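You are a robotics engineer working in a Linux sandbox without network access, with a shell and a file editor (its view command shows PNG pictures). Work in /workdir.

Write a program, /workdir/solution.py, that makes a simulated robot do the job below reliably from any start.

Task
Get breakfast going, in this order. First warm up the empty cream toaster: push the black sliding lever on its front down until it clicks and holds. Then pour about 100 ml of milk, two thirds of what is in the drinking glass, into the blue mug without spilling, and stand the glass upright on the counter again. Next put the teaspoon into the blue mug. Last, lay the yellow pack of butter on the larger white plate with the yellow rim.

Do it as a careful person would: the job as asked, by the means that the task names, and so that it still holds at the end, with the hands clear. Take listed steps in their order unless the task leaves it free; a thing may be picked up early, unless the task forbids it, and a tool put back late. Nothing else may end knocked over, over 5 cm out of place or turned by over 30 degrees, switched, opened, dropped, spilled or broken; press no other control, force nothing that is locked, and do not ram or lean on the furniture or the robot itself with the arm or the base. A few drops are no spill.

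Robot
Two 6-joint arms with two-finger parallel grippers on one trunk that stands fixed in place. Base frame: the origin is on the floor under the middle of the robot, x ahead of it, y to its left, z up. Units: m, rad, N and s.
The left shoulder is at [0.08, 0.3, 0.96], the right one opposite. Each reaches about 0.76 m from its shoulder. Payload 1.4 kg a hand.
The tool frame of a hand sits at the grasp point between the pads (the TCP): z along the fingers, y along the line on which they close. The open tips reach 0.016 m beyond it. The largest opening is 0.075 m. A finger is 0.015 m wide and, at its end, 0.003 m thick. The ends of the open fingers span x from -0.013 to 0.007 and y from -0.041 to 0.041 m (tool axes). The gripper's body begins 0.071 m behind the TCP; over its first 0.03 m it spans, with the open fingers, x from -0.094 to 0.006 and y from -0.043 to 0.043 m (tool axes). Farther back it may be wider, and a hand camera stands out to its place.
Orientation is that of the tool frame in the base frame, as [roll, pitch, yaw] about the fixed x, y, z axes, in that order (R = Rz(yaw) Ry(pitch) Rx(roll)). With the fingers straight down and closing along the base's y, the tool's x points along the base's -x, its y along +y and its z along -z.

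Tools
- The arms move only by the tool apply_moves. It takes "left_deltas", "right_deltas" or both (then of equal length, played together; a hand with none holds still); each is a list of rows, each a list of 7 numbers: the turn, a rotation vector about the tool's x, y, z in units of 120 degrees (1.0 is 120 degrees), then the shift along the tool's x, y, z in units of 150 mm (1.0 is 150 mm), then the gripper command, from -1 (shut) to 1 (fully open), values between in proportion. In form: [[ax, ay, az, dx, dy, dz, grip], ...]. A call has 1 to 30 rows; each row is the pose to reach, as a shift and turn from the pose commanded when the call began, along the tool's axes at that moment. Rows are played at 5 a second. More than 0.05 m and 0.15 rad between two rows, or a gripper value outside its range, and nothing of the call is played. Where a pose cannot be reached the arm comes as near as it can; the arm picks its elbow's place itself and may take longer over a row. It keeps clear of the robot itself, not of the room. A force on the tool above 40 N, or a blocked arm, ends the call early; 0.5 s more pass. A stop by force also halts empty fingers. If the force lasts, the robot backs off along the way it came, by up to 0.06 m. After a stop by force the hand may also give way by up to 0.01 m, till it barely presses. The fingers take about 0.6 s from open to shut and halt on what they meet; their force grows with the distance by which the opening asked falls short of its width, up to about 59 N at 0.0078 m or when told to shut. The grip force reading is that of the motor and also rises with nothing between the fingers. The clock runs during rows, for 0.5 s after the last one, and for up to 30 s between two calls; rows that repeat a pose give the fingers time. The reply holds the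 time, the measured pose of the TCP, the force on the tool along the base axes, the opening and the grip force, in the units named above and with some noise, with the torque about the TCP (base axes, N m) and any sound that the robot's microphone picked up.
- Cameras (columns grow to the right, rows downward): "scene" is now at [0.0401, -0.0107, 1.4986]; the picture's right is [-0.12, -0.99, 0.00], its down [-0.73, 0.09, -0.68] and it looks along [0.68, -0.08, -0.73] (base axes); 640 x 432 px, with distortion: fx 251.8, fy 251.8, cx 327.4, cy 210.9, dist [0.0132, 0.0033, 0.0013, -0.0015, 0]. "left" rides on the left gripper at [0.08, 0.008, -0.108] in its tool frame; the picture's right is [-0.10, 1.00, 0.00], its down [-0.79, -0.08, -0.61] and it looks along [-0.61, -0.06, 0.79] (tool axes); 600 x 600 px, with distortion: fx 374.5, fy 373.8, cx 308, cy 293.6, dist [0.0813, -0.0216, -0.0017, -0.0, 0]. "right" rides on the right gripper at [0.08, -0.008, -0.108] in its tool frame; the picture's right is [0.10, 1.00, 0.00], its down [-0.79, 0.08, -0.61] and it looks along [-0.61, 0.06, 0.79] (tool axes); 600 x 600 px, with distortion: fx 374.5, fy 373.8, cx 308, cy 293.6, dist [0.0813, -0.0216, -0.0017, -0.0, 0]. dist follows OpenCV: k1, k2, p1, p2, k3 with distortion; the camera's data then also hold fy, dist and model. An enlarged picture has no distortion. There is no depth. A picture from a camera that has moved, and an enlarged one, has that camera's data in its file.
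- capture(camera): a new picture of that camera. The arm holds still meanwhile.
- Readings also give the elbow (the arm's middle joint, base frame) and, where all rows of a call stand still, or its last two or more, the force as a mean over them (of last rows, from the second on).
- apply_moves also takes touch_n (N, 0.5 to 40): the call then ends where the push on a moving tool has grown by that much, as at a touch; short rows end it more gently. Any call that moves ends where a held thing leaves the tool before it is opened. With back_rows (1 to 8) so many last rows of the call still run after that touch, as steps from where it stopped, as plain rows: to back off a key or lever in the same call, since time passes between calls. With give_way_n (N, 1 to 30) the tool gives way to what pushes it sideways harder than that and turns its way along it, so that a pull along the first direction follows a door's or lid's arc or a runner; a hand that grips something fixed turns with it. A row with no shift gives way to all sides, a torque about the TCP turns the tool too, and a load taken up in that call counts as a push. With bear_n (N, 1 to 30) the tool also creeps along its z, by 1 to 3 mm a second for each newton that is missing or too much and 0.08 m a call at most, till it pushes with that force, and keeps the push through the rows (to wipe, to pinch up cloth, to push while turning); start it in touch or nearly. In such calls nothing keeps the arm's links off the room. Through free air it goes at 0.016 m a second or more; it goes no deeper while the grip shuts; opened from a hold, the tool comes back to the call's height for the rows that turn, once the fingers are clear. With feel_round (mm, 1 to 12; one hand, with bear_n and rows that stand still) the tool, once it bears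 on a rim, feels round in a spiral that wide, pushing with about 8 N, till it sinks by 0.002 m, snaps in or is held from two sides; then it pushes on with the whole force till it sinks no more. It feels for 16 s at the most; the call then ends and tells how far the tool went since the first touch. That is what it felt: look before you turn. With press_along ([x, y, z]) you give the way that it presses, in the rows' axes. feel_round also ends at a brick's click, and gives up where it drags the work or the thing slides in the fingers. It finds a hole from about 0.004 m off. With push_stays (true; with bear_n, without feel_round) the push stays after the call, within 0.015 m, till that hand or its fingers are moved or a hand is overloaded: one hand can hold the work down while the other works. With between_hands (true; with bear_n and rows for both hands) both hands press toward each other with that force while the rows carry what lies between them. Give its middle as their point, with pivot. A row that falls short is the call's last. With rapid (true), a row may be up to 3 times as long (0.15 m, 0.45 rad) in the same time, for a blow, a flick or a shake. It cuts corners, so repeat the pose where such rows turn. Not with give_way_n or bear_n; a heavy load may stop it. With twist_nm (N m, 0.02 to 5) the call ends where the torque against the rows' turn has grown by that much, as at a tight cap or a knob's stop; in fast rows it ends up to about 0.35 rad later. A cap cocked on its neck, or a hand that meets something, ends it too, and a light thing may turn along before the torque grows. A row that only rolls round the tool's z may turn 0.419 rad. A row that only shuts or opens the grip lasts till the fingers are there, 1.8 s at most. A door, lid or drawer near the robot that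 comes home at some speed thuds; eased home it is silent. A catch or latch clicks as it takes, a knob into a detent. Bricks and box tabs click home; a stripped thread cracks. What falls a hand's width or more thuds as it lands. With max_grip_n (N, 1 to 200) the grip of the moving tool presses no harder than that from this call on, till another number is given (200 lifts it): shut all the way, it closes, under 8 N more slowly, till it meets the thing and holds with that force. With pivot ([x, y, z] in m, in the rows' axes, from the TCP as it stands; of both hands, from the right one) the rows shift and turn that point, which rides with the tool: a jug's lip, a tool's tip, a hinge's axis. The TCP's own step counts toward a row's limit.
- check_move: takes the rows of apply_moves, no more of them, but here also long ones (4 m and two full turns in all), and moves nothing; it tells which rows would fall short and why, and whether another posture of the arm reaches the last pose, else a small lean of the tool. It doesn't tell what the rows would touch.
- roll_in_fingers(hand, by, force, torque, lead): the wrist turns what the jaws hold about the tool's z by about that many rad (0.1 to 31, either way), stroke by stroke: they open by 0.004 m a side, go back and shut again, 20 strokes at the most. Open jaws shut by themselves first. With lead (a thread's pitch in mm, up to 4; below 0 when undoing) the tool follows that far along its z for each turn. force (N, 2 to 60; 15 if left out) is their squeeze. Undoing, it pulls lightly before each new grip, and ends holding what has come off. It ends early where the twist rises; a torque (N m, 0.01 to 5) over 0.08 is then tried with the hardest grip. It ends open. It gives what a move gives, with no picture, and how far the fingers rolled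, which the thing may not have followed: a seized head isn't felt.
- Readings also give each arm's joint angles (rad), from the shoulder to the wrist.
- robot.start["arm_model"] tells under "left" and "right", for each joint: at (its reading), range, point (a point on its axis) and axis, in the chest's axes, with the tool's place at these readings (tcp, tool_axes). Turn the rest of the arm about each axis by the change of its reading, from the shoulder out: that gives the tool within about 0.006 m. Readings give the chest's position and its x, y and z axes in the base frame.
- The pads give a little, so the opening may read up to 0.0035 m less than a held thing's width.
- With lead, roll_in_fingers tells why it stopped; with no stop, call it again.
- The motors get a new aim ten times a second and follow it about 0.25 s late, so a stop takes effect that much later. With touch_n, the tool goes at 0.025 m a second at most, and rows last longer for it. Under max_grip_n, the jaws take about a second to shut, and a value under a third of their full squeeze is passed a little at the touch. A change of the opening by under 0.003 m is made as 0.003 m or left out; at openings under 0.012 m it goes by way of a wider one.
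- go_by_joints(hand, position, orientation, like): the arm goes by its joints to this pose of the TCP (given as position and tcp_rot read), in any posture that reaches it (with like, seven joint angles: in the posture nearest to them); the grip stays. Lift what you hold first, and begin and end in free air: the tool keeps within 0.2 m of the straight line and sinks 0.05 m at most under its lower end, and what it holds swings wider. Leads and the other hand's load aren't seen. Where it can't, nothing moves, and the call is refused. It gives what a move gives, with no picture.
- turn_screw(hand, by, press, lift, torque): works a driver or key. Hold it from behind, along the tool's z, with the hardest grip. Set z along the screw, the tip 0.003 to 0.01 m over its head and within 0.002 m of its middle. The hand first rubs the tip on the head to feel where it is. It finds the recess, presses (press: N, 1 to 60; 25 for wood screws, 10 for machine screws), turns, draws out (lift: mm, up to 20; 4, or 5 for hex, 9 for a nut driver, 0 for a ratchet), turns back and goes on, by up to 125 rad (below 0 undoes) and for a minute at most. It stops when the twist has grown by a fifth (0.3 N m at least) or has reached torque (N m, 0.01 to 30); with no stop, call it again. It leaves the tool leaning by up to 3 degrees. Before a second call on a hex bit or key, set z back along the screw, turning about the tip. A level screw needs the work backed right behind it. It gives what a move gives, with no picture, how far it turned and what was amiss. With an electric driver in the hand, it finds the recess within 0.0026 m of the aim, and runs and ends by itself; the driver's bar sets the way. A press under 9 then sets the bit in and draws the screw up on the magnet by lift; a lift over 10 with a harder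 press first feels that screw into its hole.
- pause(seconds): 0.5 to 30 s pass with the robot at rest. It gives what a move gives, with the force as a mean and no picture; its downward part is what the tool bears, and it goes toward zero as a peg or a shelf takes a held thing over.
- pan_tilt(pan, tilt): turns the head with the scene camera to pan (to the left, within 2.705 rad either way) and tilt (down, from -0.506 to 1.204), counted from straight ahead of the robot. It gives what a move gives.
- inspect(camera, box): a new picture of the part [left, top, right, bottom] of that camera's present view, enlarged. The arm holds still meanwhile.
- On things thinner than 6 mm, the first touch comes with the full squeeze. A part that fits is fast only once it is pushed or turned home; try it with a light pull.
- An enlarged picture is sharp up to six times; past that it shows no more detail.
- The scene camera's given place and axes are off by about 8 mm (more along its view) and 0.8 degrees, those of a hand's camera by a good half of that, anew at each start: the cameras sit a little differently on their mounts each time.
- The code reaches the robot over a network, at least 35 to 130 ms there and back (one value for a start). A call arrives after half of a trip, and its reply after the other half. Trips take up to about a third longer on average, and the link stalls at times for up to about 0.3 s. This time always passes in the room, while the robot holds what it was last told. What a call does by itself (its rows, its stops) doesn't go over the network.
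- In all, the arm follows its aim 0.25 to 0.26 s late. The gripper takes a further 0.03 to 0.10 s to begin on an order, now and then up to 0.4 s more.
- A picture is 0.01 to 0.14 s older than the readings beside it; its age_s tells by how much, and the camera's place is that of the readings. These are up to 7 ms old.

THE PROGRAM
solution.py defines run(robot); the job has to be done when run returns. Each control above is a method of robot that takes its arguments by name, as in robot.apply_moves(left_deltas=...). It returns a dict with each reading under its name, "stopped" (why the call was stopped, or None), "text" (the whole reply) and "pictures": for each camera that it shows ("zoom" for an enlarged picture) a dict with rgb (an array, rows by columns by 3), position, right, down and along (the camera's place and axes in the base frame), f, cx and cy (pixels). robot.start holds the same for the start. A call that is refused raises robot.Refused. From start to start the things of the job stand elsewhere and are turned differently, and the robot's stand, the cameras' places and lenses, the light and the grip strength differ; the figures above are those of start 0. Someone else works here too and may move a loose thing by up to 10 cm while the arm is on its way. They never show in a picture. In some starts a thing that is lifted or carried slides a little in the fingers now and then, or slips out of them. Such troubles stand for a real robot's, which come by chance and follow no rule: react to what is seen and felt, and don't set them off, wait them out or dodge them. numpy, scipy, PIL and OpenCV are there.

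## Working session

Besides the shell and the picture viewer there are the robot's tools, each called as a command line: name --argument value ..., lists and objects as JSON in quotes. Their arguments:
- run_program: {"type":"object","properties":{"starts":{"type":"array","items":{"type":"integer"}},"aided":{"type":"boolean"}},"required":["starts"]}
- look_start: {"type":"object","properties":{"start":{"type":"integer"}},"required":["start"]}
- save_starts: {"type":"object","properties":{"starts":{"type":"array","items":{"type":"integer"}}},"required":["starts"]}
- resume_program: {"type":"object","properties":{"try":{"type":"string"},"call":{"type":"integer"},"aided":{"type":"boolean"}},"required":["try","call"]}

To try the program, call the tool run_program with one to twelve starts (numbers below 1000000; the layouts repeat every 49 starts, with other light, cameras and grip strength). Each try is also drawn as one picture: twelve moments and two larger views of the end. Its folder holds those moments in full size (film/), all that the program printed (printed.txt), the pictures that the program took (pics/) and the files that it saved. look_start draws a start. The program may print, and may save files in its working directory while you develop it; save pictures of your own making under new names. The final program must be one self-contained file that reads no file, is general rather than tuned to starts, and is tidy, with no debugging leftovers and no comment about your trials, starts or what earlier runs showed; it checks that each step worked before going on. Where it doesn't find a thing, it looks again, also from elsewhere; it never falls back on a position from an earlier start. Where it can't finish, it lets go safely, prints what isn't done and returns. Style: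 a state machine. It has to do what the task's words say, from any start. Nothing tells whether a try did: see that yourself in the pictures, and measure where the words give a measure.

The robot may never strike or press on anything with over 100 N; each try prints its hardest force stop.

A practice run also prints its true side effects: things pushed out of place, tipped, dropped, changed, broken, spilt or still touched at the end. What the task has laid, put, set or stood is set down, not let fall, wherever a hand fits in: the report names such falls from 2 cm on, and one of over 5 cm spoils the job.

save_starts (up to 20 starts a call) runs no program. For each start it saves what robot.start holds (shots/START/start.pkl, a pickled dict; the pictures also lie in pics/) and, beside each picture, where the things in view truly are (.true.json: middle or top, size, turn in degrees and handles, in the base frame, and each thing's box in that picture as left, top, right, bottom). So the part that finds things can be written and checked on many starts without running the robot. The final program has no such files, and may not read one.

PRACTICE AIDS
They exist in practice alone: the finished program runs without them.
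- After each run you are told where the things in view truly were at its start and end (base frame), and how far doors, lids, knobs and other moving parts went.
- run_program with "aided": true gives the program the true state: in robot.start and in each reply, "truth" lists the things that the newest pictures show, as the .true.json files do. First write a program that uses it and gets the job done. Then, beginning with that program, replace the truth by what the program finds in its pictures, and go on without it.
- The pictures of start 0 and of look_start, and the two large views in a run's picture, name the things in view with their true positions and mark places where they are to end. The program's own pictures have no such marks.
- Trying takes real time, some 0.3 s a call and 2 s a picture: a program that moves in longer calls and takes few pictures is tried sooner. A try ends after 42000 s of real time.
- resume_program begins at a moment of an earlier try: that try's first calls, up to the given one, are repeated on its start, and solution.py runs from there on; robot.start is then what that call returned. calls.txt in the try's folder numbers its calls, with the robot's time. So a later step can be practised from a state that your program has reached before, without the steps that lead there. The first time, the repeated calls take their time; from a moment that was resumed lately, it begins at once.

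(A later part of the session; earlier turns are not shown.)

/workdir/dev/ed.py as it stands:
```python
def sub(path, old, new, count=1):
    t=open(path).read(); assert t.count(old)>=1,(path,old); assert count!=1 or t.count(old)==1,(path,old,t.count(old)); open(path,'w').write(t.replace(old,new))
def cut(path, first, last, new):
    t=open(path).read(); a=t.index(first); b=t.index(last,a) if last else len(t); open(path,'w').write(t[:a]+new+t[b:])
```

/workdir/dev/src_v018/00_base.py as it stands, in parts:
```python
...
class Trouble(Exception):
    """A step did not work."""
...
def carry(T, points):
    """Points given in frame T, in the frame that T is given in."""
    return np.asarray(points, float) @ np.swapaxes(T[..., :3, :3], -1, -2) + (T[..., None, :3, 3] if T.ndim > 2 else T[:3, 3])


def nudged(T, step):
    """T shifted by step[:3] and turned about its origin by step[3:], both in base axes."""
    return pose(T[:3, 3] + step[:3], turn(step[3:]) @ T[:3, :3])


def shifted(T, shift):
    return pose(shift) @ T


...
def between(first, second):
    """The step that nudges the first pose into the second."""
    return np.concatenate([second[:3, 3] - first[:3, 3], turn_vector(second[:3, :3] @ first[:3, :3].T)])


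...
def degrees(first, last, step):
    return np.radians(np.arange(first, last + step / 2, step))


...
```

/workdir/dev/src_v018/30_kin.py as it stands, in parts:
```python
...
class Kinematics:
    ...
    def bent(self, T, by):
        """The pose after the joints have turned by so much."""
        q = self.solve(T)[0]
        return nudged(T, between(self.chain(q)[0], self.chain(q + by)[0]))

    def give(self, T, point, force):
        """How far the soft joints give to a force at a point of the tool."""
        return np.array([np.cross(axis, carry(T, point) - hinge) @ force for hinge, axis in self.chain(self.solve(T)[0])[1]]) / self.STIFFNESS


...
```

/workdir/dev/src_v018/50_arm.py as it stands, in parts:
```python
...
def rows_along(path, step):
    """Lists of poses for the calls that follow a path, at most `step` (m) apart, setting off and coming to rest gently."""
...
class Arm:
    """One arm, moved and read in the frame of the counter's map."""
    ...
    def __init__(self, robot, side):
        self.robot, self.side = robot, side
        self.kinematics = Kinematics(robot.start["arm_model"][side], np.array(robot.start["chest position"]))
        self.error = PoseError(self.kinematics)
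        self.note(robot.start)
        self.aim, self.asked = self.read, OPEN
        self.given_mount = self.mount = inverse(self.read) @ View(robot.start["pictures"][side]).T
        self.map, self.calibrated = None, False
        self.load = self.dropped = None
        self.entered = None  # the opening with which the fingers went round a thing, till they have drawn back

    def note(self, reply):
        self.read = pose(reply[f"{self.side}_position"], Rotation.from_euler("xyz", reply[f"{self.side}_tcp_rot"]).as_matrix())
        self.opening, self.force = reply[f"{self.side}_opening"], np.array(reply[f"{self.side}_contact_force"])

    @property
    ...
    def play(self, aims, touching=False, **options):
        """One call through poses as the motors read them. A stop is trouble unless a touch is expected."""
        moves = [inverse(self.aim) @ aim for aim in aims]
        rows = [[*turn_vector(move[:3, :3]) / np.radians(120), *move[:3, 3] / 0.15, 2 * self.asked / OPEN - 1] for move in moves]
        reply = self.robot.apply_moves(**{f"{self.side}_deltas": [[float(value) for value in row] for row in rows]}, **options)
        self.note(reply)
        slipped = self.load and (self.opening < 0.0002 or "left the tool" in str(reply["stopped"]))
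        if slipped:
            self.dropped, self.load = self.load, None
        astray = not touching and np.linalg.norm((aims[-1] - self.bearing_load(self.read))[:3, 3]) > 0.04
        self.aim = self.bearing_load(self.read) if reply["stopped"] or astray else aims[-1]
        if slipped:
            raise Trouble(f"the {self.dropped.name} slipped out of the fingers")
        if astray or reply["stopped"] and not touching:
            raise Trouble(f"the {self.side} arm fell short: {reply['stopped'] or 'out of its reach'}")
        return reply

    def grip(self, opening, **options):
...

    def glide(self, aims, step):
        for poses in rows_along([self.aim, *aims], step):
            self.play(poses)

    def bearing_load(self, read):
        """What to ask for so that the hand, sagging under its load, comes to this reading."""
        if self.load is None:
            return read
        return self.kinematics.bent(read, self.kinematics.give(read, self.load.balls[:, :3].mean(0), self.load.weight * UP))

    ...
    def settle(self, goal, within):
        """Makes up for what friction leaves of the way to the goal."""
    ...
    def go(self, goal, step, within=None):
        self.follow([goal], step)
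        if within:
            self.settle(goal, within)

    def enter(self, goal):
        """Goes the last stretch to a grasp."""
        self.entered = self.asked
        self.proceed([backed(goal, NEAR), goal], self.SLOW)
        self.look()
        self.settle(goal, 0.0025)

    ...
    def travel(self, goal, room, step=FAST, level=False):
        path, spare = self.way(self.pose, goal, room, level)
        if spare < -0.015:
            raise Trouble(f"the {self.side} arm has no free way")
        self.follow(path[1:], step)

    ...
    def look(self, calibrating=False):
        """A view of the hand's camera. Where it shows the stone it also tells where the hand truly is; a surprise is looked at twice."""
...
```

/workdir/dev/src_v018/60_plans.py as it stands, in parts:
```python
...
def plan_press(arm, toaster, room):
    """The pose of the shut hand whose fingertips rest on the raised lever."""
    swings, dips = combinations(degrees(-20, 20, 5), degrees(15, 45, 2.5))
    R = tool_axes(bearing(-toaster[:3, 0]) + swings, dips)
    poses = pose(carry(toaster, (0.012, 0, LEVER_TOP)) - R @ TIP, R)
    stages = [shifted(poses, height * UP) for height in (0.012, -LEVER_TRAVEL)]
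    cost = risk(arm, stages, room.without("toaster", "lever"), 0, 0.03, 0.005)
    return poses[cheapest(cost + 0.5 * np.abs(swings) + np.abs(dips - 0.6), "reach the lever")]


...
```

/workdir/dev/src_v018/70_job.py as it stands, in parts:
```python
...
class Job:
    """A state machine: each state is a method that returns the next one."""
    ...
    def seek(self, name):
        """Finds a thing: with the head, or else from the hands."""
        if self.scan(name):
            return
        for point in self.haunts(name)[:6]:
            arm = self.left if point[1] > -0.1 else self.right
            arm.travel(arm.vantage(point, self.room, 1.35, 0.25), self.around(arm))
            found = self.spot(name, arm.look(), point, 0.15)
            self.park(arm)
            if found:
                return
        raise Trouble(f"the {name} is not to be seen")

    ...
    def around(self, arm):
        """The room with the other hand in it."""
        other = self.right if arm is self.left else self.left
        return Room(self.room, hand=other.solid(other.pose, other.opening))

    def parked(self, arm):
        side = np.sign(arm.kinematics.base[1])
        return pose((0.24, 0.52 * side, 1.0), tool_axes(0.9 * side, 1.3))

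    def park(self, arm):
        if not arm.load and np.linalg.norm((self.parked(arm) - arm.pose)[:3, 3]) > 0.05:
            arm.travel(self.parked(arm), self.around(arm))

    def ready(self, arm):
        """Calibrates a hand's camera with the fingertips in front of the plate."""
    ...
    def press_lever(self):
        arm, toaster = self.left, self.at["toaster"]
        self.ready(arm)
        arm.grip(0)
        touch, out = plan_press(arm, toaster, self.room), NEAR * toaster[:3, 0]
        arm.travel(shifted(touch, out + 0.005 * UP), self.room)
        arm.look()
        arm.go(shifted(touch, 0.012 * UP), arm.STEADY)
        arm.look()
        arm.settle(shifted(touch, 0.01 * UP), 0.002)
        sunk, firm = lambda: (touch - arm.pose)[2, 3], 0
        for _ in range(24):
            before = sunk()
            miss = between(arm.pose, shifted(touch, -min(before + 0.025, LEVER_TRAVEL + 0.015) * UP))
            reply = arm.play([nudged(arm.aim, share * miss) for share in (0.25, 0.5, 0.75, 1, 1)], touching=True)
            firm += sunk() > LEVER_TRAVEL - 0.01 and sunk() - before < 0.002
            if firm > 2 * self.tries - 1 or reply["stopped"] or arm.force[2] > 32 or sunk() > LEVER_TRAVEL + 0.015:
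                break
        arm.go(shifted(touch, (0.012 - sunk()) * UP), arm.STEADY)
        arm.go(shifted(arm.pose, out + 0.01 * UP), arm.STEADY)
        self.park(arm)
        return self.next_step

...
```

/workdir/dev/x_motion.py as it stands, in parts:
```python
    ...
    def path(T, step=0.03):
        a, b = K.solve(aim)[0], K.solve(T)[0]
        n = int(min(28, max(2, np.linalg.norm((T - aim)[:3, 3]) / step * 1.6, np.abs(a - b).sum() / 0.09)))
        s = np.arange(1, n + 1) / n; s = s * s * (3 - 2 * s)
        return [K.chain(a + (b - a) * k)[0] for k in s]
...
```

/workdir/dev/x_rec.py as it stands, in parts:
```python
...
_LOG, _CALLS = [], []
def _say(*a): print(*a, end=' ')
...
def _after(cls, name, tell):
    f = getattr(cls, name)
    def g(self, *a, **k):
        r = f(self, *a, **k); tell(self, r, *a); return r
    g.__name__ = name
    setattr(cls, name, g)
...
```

```bash
cd /workdir; cat > /tmp/e1.py <<'E'
import sys; sys.path.insert(0,'dev')
from ed import *
A='src/50_arm.py'; J='src/70_job.py'; P='src/60_plans.py'
sub(A,'''        self.map, self.calibrated = None, False
''','''        self.map, self.calibrated, self.adrift = None, False, False
''')
sub(A,'''        self.opening, self.force = reply[f"{self.side}_opening"], np.array(reply[f"{self.side}_contact_force"])
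''','''        self.opening, self.joints = reply[f"{self.side}_opening"], reply[f"{self.side}_joint angles"]
''')
sub(A,'''        self.aim = self.bearing_load(self.read) if reply["stopped"] or astray else aims[-1]
''','''        self.aim = aims[-1]
        if reply["stopped"] or astray:
            self.aim, self.adrift = self.bearing_load(self.read), True
''')
sub(A,'''        if astray or reply["stopped"] and not touching:
            raise Trouble(f"the {self.side} arm fell short: {reply['stopped'] or 'out of its reach'}")
        return reply
''','''        if astray or reply["stopped"] and "touch_n" not in options:
            raise Trouble(f"the {self.side} arm fell short: {reply['stopped'] or 'it is held up or out of its reach'}")

    def rebase(self):
        """A stop leaves the commanded pose unknown. In free air, this sets it anew."""
        if self.adrift:
            angles = Rotation.from_matrix(self.aim[:3, :3]).as_euler("xyz")
            self.note(self.robot.go_by_joints(hand=self.side, position=self.aim[:3, 3].tolist(), orientation=angles.tolist(), like=list(self.joints)))
            self.adrift = False
''')
sub(A,'''"""One call through poses as the motors read them. A stop is trouble unless a touch is expected."""''','''"""One call through poses as the motors read them. Falling short of them is trouble unless a touch is expected."""''')
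sub(A,'''    def glide(self, aims, step):
        for poses in rows_along([self.aim, *aims], step):
            self.play(poses)
''','''    def glide(self, aims, step, touching=False):
        for poses in rows_along([self.aim, *aims], step):
            self.play(poses, touching)
''')
sub(A,'''    def enter(self, goal):
''','''    def press(self, touch, travel, most):
        """Pushes down from the pose `touch` to a stop so far below it, with so many newtons at most, and eases off again.

        The soft joints are bent ahead by the force that it takes, so that the fingertips keep to their line.
        """
        offset, force, firm = between(self.read, self.aim), 0.0, 0.0
        sunk = lambda: (touch - self.pose)[2, 3]

        def push(depth, force):
            read = self.error.read(shifted(touch, -depth * UP))
            self.glide([nudged(self.kinematics.bent(read, self.kinematics.give(read, TIP, -force * UP)), offset)], self.STEADY, touching=True)

        for _ in range(40):
            before = sunk()
            push(before + 0.01, force)
            more = np.clip(200 * (before + 0.01 - sunk()), -1, 2)
            force, firm = max(force + more, 0), firm + more if sunk() > travel - 0.012 and more > 1.4 else 0
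            if force > most or firm > most / 3 or sunk() > travel + 0.02:
                break
        push(sunk(), force / 2)
        push(sunk() - 0.012, 0)

    def enter(self, goal):
''')
cut(J,'''        arm.travel(shifted(touch, out + 0.005 * UP), self.room)
''','''        self.park(arm)
        return self.next_step

    # ------------------------------------------------------------ states: the milk''','''        above = shifted(touch, 0.012 * UP)
        arm.travel(shifted(above, out), self.room)
        arm.look()
        arm.settle(shifted(above, out), 0.008)
        arm.go(above, arm.STEADY)
        arm.look()
        arm.settle(shifted(touch, 0.008 * UP), 0.002)
        arm.press(touch, LEVER_TRAVEL, min(14 + 4 * self.tries, 32))
        arm.go(shifted(arm.pose, out + 0.01 * UP), arm.STEADY)
''')
sub(J,'''            arm.travel(self.parked(arm), self.around(arm))
''','''            arm.travel(self.parked(arm), self.around(arm))
            arm.rebase()
''')
sub(P,'carry(toaster, (0.012, 0, LEVER_TOP))','carry(toaster, (0.014, 0, LEVER_TOP))')
sub(P,'np.abs(dips - 0.6), "reach the lever"','2 * np.abs(dips - 0.44), "reach the lever"')
E
python3 /tmp/e1.py; grep -n "\.force\|reply = arm\|= arm.play\|= self.play" src/*.py
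cat > dev/x_lever.py <<'E'

_init = Job.__init__
def _init2(self, robot):
    _init(self, robot); self.steps = self.steps[:2]; self.THINGS = dict(plate=0.0, toaster=0.2, butter=0.3)
Job.__init__ = _init2
_press = Arm.press
def _press2(self, touch, travel, most):
    play = self.play
    def play2(*a, **k):
        play(*a, **k); d = between(touch, self.pose); t = carry(self.pose, TIP) - carry(touch, TIP)
        F = eval(_CALLS[-1]['text'].split('left_contact_force: ')[1].splitlines()[0])
        print('%.0f,%.0f,%.0f/%.0f' % (-1000 * t[2], 1000 * t[0], np.degrees(d[4]), F[2]), end=' ')
    self.play = play2
    _say('dip %.0f' % np.degrees(np.arcsin(-touch[2, 2])))
    try: _press(self, touch, travel, most)
    finally: del self.play
    self.adrift = True
Arm.press = _press2
_after(Arm, 'rebase', lambda s, r: _say('rebased', np.int32(1000 * between(s.aim, s.read))))
E
python3 dev/build.py dev/x_rec.py dev/x_lever.py; python3 dev/undefined.py
```

```text
2053 lines
undefined []
unused []
attrs? {'items'}
1970 lines, longest 157
```

run_program --starts '[55,3,15,24]' --aided true

```text
start 55: the program ran to its end; ended at 70 s after 43 calls; force stops 0; side effects: none; picture: runs/020_start55/film.png
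truly, at the start (base frame, m): toaster lever middle [0.761, 0.198, 1.016], slid to -0.0 (shut 0.0, open 0.076); drinking glass middle [0.559, -0.278, 0.945], turned -121.0 degrees; enamel mug middle [0.565, -0.402, 0.93], turned -88.0 degrees; breakfast counter top [0.77, -1.25, 0.89], turned -90.0 degrees; teaspoon middle [0.527, 0.208, 0.897], turned 175.0 degrees; butter pack middle [0.575, 0.31, 0.91], turned -76.0 degrees; plate middle [0.58, -0.02, 0.899], turned 0.0 degrees; toaster browning dial middle [0.655, 0.157, 0.928], turned to 100.0 degrees (shut 0.0, open 250.0); kettle switch middle [0.707, -0.163, 0.928], turned to 0.0 degrees (shut 0.0, open 14.0); tea drawer middle [0.681, -0.435, 0.724], slid to 0.0 (shut 0.0, open 0.359); enamel mug middle [0.543, -0.624, 0.93], turned 160.0 degrees; cutlery drawer middle [0.681, 0.108, 0.724], slid to 0.0 (shut 0.0, open 0.359); toaster middle [0.792, 0.201, 0.985], turned -84.0 degrees; coffee jug middle [0.742, -0.497, 0.996], turned 176.0 degrees; kettle middle [0.807, -0.163, 1.004], turned -104.0 degrees
truly, at the end (base frame, m): toaster lever middle [0.761, 0.198, 0.941], slid to 0.0754 (shut 0.0, open 0.076); drinking glass middle [0.559, -0.278, 0.945], turned -121.0 degrees; enamel mug middle [0.565, -0.402, 0.93], turned -88.0 degrees; breakfast counter top [0.77, -1.25, 0.89], turned -90.0 degrees; teaspoon middle [0.527, 0.208, 0.897], turned 175.0 degrees; butter pack middle [0.575, 0.31, 0.91], turned -76.0 degrees; plate middle [0.58, -0.02, 0.899], turned 0.0 degrees; enamel mug middle [0.543, -0.624, 0.93], turned 160.0 degrees
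truly, parts that move: toaster lever slides from 0 (shut) to 76 (open) mm: -0 at the start, -0 to 76 on the way, 75.4 at the end; toaster browning dial turns from 0 (shut) to 250 (open) degrees: 100 at the start, 100 to 100 on the way, 100 at the end; kettle switch turns from 0 (shut) to 14 (open) degrees: 0 at the start, 0 to 0 on the way, 0 at the end; tea drawer slides from 0 (shut) to 359 (open) mm: 0 at the start, 0 to 0 on the way, 0 at the end; cutlery drawer slides from 0 (shut) to 359 (open) mm: 0 at the start, 0 to 0 on the way, 0 at the end; toaster cancel button slides from 0 (shut) to 2 (open) mm: -0 at the start, -0 to -0 on the way, -0 at the end; kettle lid turns from 0 (shut) to 82 (open) degrees: -0 at the start, -0 to -0 on the way, -0 at the end
dip 25 -2,3,-1/3 -2,8,-3/4 1,7,-2/4 7,5,-2/6 12,4,-1/6 19,3,-1/6 25,4,-1/8 30,5,-1/9 38,4,-1/8 42,5,-2/10 49,5,-1/11 55,5,-1/10 79,-2,2/10 80,7,-2/12 81,7,-2/14 82,7,-2/14 83,7,-2/16 79,6,-2/7 72,3,-0/-2 rebased [0 1 0 4 5 1] lost 1/3

start 3: the program ran to its end; ended at 69 s after 43 calls; force stops 0; side effects: none; picture: runs/020_start3/film.png
truly, at the start (base frame, m): toaster lever middle [0.761, 0.198, 1.016], slid to -0.0 (shut 0.0, open 0.076); drinking glass middle [0.599, -0.202, 0.945], turned -160.0 degrees; enamel mug middle [0.502, -0.405, 0.93], turned 160.0 degrees; teaspoon middle [0.522, 0.184, 0.897], turned 54.0 degrees; butter pack middle [0.525, 0.351, 0.91], turned 31.0 degrees; plate middle [0.58, -0.02, 0.899], turned 0.0 degrees; kettle switch middle [0.707, -0.163, 0.928], turned to 0.0 degrees (shut 0.0, open 14.0); tea drawer middle [0.681, -0.435, 0.724], slid to 0.0 (shut 0.0, open 0.359); toaster cancel button middle [0.653, 0.217, 0.928], slid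 to -0.0 (shut 0.0, open 0.002); enamel mug middle [0.543, -0.624, 0.93], turned 160.0 degrees; toaster browning dial middle [0.655, 0.157, 0.928], turned to 100.0 degrees (shut 0.0, open 250.0); coffee jug middle [0.742, -0.497, 0.996], turned 176.0 degrees; kettle middle [0.807, -0.163, 1.004], turned -104.0 degrees; kettle base middle [0.814, -0.133, 0.901], turned -104.0 degrees
truly, at the end (base frame, m): toaster lever middle [0.761, 0.198, 0.941], slid to 0.0754 (shut 0.0, open 0.076); drinking glass middle [0.599, -0.202, 0.945], turned -160.0 degrees; enamel mug middle [0.502, -0.405, 0.93], turned 160.0 degrees; teaspoon middle [0.522, 0.184, 0.897], turned 54.0 degrees; butter pack middle [0.525, 0.351, 0.91], turned 31.0 degrees; plate middle [0.58, -0.02, 0.899], turned 0.0 degrees; enamel mug middle [0.543, -0.624, 0.93], turned 160.0 degrees
truly, parts that move: toaster lever slides from 0 (shut) to 76 (open) mm: -0 at the start, -0 to 76 on the way, 75.4 at the end; kettle switch turns from 0 (shut) to 14 (open) degrees: 0 at the start, 0 to 0 on the way, 0 at the end; tea drawer slides from 0 (shut) to 359 (open) mm: 0 at the start, 0 to 0 on the way, 0 at the end; toaster cancel button slides from 0 (shut) to 2 (open) mm: -0 at the start, -0 to -0 on the way, -0 at the end; toaster browning dial turns from 0 (shut) to 250 (open) degrees: 100 at the start, 100 to 100 on the way, 100 at the end; cutlery drawer slides from 0 (shut) to 359 (open) mm: 0 at the start, 0 to 0 on the way, 0 at the end; kettle lid turns from 0 (shut) to 82 (open) degrees: -0 at the start, -0 to -0 on the way, -0 at the end
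dip 25 -4,1,-1/2 -3,5,-2/5 -0,5,-2/4 7,4,-1/5 13,5,-1/7 20,6,-1/7 27,6,-1/8 33,6,-1/8 39,6,-1/9 44,6,-1/10 52,6,-1/11 58,6,-1/10 77,2,1/10 78,6,-2/12 79,6,-2/13 80,6,-2/16 82,11,-3/16 78,11,-3/7 71,6,-1/-1 rebased [ 2  2 -1  6  1  2] lost 1/3

start 15: the program ran to its end; ended at 70 s after 43 calls; force stops 0; side effects: none; picture: runs/020_start15/film.png
truly, at the start (base frame, m): toaster lever middle [0.761, 0.148, 1.016], slid to -0.0 (shut 0.0, open 0.076); drinking glass middle [0.515, -0.258, 0.945], turned 90.0 degrees; enamel mug middle [0.564, -0.474, 0.93], turned -133.0 degrees; teaspoon middle [0.5, 0.138, 0.897], turned -174.0 degrees; butter pack middle [0.578, 0.288, 0.91], turned 89.0 degrees; plate middle [0.58, -0.07, 0.899], turned 0.0 degrees; toaster browning dial middle [0.655, 0.107, 0.928], turned to 100.0 degrees (shut 0.0, open 250.0); cutlery drawer middle [0.681, 0.058, 0.724], slid to 0.0 (shut 0.0, open 0.359); kettle switch middle [0.707, -0.213, 0.928], turned to 0.0 degrees (shut 0.0, open 14.0); toaster middle [0.792, 0.151, 0.985], turned -84.0 degrees; tea drawer middle [0.681, -0.485, 0.724], slid to 0.0 (shut 0.0, open 0.359); enamel mug middle [0.543, -0.674, 0.93], turned 160.0 degrees
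truly, at the end (base frame, m): toaster lever middle [0.761, 0.148, 0.941], slid to 0.0754 (shut 0.0, open 0.076); drinking glass middle [0.515, -0.258, 0.945], turned 90.0 degrees; enamel mug middle [0.564, -0.474, 0.93], turned -133.0 degrees; teaspoon middle [0.5, 0.138, 0.897], turned -174.0 degrees; butter pack middle [0.578, 0.288, 0.91], turned 89.0 degrees; plate middle [0.58, -0.07, 0.899], turned 0.0 degrees; enamel mug middle [0.543, -0.674, 0.93], turned 160.0 degrees
truly, parts that move: toaster lever slides from 0 (shut) to 76 (open) mm: -0 at the start, -0 to 76 on the way, 75.4 at the end; toaster browning dial turns from 0 (shut) to 250 (open) degrees: 100 at the start, 100 to 100 on the way, 100 at the end; cutlery drawer slides from 0 (shut) to 359 (open) mm: 0 at the start, 0 to 0 on the way, 0 at the end; kettle switch turns from 0 (shut) to 14 (open) degrees: 0 at the start, 0 to 0 on the way, 0 at the end; tea drawer slides from 0 (shut) to 359 (open) mm: 0 at the start, 0 to 0 on the way, 0 at the end; toaster cancel button slides from 0 (shut) to 2 (open) mm: -0 at the start, -0 to -0 on the way, -0 at the end; kettle lid turns from 0 (shut) to 82 (open) degrees: -0 at the start, -0 to -0 on the way, -0 at the end
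dip 25 -3,4,-1/2 -2,7,-2/4 -1,8,-2/5 6,5,-1/4 10,6,-2/6 17,5,-1/6 23,6,-1/7 29,6,-1/7 34,6,-2/8 40,5,-1/9 45,5,-1/10 52,5,-1/12 59,5,-1/12 78,1,1/11 79,6,-2/13 80,5,-2/14 81,5,-2/16 84,9,-3/16 78,11,-3/6 72,3,0/-1 rebased [1 1 0 6 7 3] lost 1/3

start 24: the program ran to its end; ended at 73 s after 45 calls; force stops 0; side effects: none; picture: runs/020_start24/film.png
truly, at the start (base frame, m): toaster lever middle [0.811, 0.248, 1.016], slid to -0.0 (shut 0.0, open 0.076); drinking glass middle [0.543, -0.25, 0.945], turned 103.0 degrees; enamel mug middle [0.662, -0.239, 0.93], turned 178.0 degrees; teaspoon middle [0.553, 0.242, 0.897], turned 72.0 degrees; butter pack middle [0.644, 0.349, 0.91], turned -92.0 degrees; plate middle [0.63, 0.03, 0.899], turned 0.0 degrees; toaster browning dial middle [0.705, 0.207, 0.928], turned to 100.0 degrees (shut 0.0, open 250.0); enamel mug middle [0.593, -0.574, 0.93], turned 160.0 degrees; tea drawer middle [0.731, -0.385, 0.724], slid to 0.0 (shut 0.0, open 0.359); cutlery drawer middle [0.731, 0.158, 0.724], slid to 0.0 (shut 0.0, open 0.359); kettle switch middle [0.757, -0.113, 0.928], turned to 0.0 degrees (shut 0.0, open 14.0); coffee jug middle [0.792, -0.447, 0.996], turned 176.0 degrees
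truly, at the end (base frame, m): toaster lever middle [0.811, 0.248, 0.941], slid to 0.0754 (shut 0.0, open 0.076); drinking glass middle [0.543, -0.25, 0.945], turned 103.0 degrees; enamel mug middle [0.662, -0.239, 0.93], turned 178.0 degrees; teaspoon middle [0.553, 0.242, 0.897], turned 72.0 degrees; butter pack middle [0.644, 0.349, 0.91], turned -92.0 degrees; plate middle [0.63, 0.03, 0.899], turned 0.0 degrees; enamel mug middle [0.593, -0.574, 0.93], turned 160.0 degrees
truly, parts that move: toaster lever slides from 0 (shut) to 76 (open) mm: -0 at the start, -0 to 76 on the way, 75.4 at the end; toaster browning dial turns from 0 (shut) to 250 (open) degrees: 100 at the start, 100 to 100 on the way, 100 at the end; tea drawer slides from 0 (shut) to 359 (open) mm: 0 at the start, 0 to 0 on the way, 0 at the end; cutlery drawer slides from 0 (shut) to 359 (open) mm: 0 at the start, 0 to 0 on the way, 0 at the end; kettle switch turns from 0 (shut) to 14 (open) degrees: 0 at the start, 0 to 0 on the way, 0 at the end; toaster cancel button slides from 0 (shut) to 2 (open) mm: -0 at the start, -0 to -0 on the way, -0 at the end; kettle lid turns from 0 (shut) to 82 (open) degrees: -0 at the start, -0 to -0 on the way, -0 at the end
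dip 25 -3,7,-2/4 -1,9,-3/2 2,8,-2/6 11,5,-1/2 16,9,-2/6 23,8,-2/8 28,7,-2/8 34,7,-2/7 41,7,-2/7 45,7,-2/10 53,6,-1/11 57,7,-2/11 81,0,1/10 82,7,-2/11 83,7,-2/12 84,7,-2/13 85,7,-2/16 79,6,-2/9 71,3,-1/-3 rebased [ 1  2 -1  2  6 -1] lost 1/3
```

```bash
cd /workdir; cat > /tmp/e2.py <<'E'
import sys; sys.path.insert(0,'dev')
from ed import *
A='src/50_arm.py'; J='src/70_job.py'; P='src/60_plans.py'
sub(A,'between(self.read, self.aim), 0.0, 0.0','between(self.read, self.aim), 1.5, 0.0')
sub(A,'if force > most or firm > most / 3 or sunk() > travel + 0.02:','if force > most * (0.6 + 0.4 * sunk() / travel) or firm > most / 3 or sunk() > travel + 0.016:')
sub(A,'with so many newtons at most, and eases off again','with about so many newtons at most, and eases off again')
sub(P,'(0.014, 0, LEVER_TOP)','(0.015, 0, LEVER_TOP)')
E
python3 /tmp/e2.py; cat /tmp/t22.py; cat dev/world.py
```

```text
import sys; sys.path.insert(0,'/workdir/dev')
from world import *
ang=lambda T:'az %.0f dip %.0f'%(np.degrees(bearing(T[:3,2])),np.degrees(np.arcsin(-T[2,2])))
for s in eval(sys.argv[1]):
    w=world(s); a=w.left; room=w.room.without('spoon'); t0=time.time()
    B,c=plan_butter_grasp(a,w.butter,w.plate,room); o=[]
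    if B is None:
        B,push=plan_turn(a,w.butter,w.plate,room); o.append('TURN %s'%(carry(B,TIP)-w.butter[:3,3]).round(3))
        for ang_ in (-0.6,-0.4,-0.2,0.2,0.4,0.6): o.append('%.1f'%plan_butter_grasp(a,nudged(w.butter,np.array([0.015,0,0,0,0,ang_])),w.plate,room)[1])
    P=pose((0.24, 0.52, 1.0), tool_axes(0.9, 1.3))
    G=a.stand_off(B,0.11); path,spare=a.way(P,G,room)
    o.append('| %.3f %.3f %.3f'%(a.slack(G),a.gap(G,room),spare))
    print(s,ang(B),'c %.1f'%c,*o,'%.0fs'%(time.time()-t0),flush=True)
import sys; sys.path.insert(0,'/workdir/dev')
from lib import *
from layouts import layout
import types
def world(s):
    D=layout(s); st=pickle.load(open(f'/workdir/shots/{s}/start.pkl','rb')); rb=types.SimpleNamespace(start=st)
    top=lambda n: max(D[n],key=lambda t:t['centre'][1])
    off={0:np.zeros(3)}; 
    plate=on_counter(top('plate')['centre']); m=top('enamel mug'); yaw=np.radians(m['yaw']); mug=on_counter(m['centre'])-0.0195*heading(yaw)
    glass=on_counter(top('drinking glass')['centre']); b=top('butter pack'); sp=top('teaspoon')
    k=plate-on_counter((0.58,-0.02)) if s!=8 else np.zeros(3)
    toaster=lying([0.657+k[0],0.1875+k[1],np.radians(186)])
    butter=lying([*b['centre'][:2],np.radians(b['yaw'])]); spoon=lying([*sp['centre'][:2],np.radians(sp['yaw'])])
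    cyl=lambda c,R,H: turned(np.array(c)+k[:2],lambda r,h: beyond(r-R,h-H))
    room=Room(counter=lambda p:p[...,2]-COUNTER,plate=plate_solid(pose(plate)),toaster=toaster_solid(toaster),lever=lever_solid(toaster,LEVER_TRAVEL),mug=mug_solid(pose(mug),[yaw]),glass=glass_solid(pose(glass)),butter=butter_solid(butter),spoon=spoon_solid(spoon),
      clutter=union(cyl((0.814,-0.136),0.1,0.22),cyl((0.74,-0.5),0.095,0.3),cyl((0.555,-0.63),0.05,0.08)))
    return types.SimpleNamespace(left=Arm(rb,'left'),right=Arm(rb,'right'),room=room,plate=plate,mug=mug,glass=glass,toaster=toaster,butter=butter,spoon=spoon)
if __name__=='__main__':
  vol=milk_volume(0.055); brim,last=tilt_keeping(vol),tilt_keeping(vol/3); print(vol,np.degrees([brim,last]))
  for s in range(40):
    w=world(s); t0=time.time(); o=[]
    T=plan_press(w.left,w.toaster,w.room); o.append('press dip %.0f'%np.degrees(np.arcsin(-T[2,2])))
    try:
        room=w.room.without('glass'); G=plan_glass_grasp(w.right,w.glass,w.mug,room,brim,last); g=shifted(G,-w.glass)
        tw,sp,c=plan_pour(w.right,g,w.mug,room,brim,last)
        o.append('grasp az %.0f dip %.0f h %.3f gap %.3f | toward %.0f aside %.0f cost %.2f'%(np.degrees(bearing(G[:3,2])),np.degrees(np.arcsin(-G[2,2])),g[2,3],w.right.gap(G,room,OPEN),np.degrees(tw),np.degrees(wrap(sp+bearing(g[:3,2]))),c))
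    except Trouble as e: o.append(str(e))
    print(s,*o,'%.1fs'%(time.time()-t0))
```

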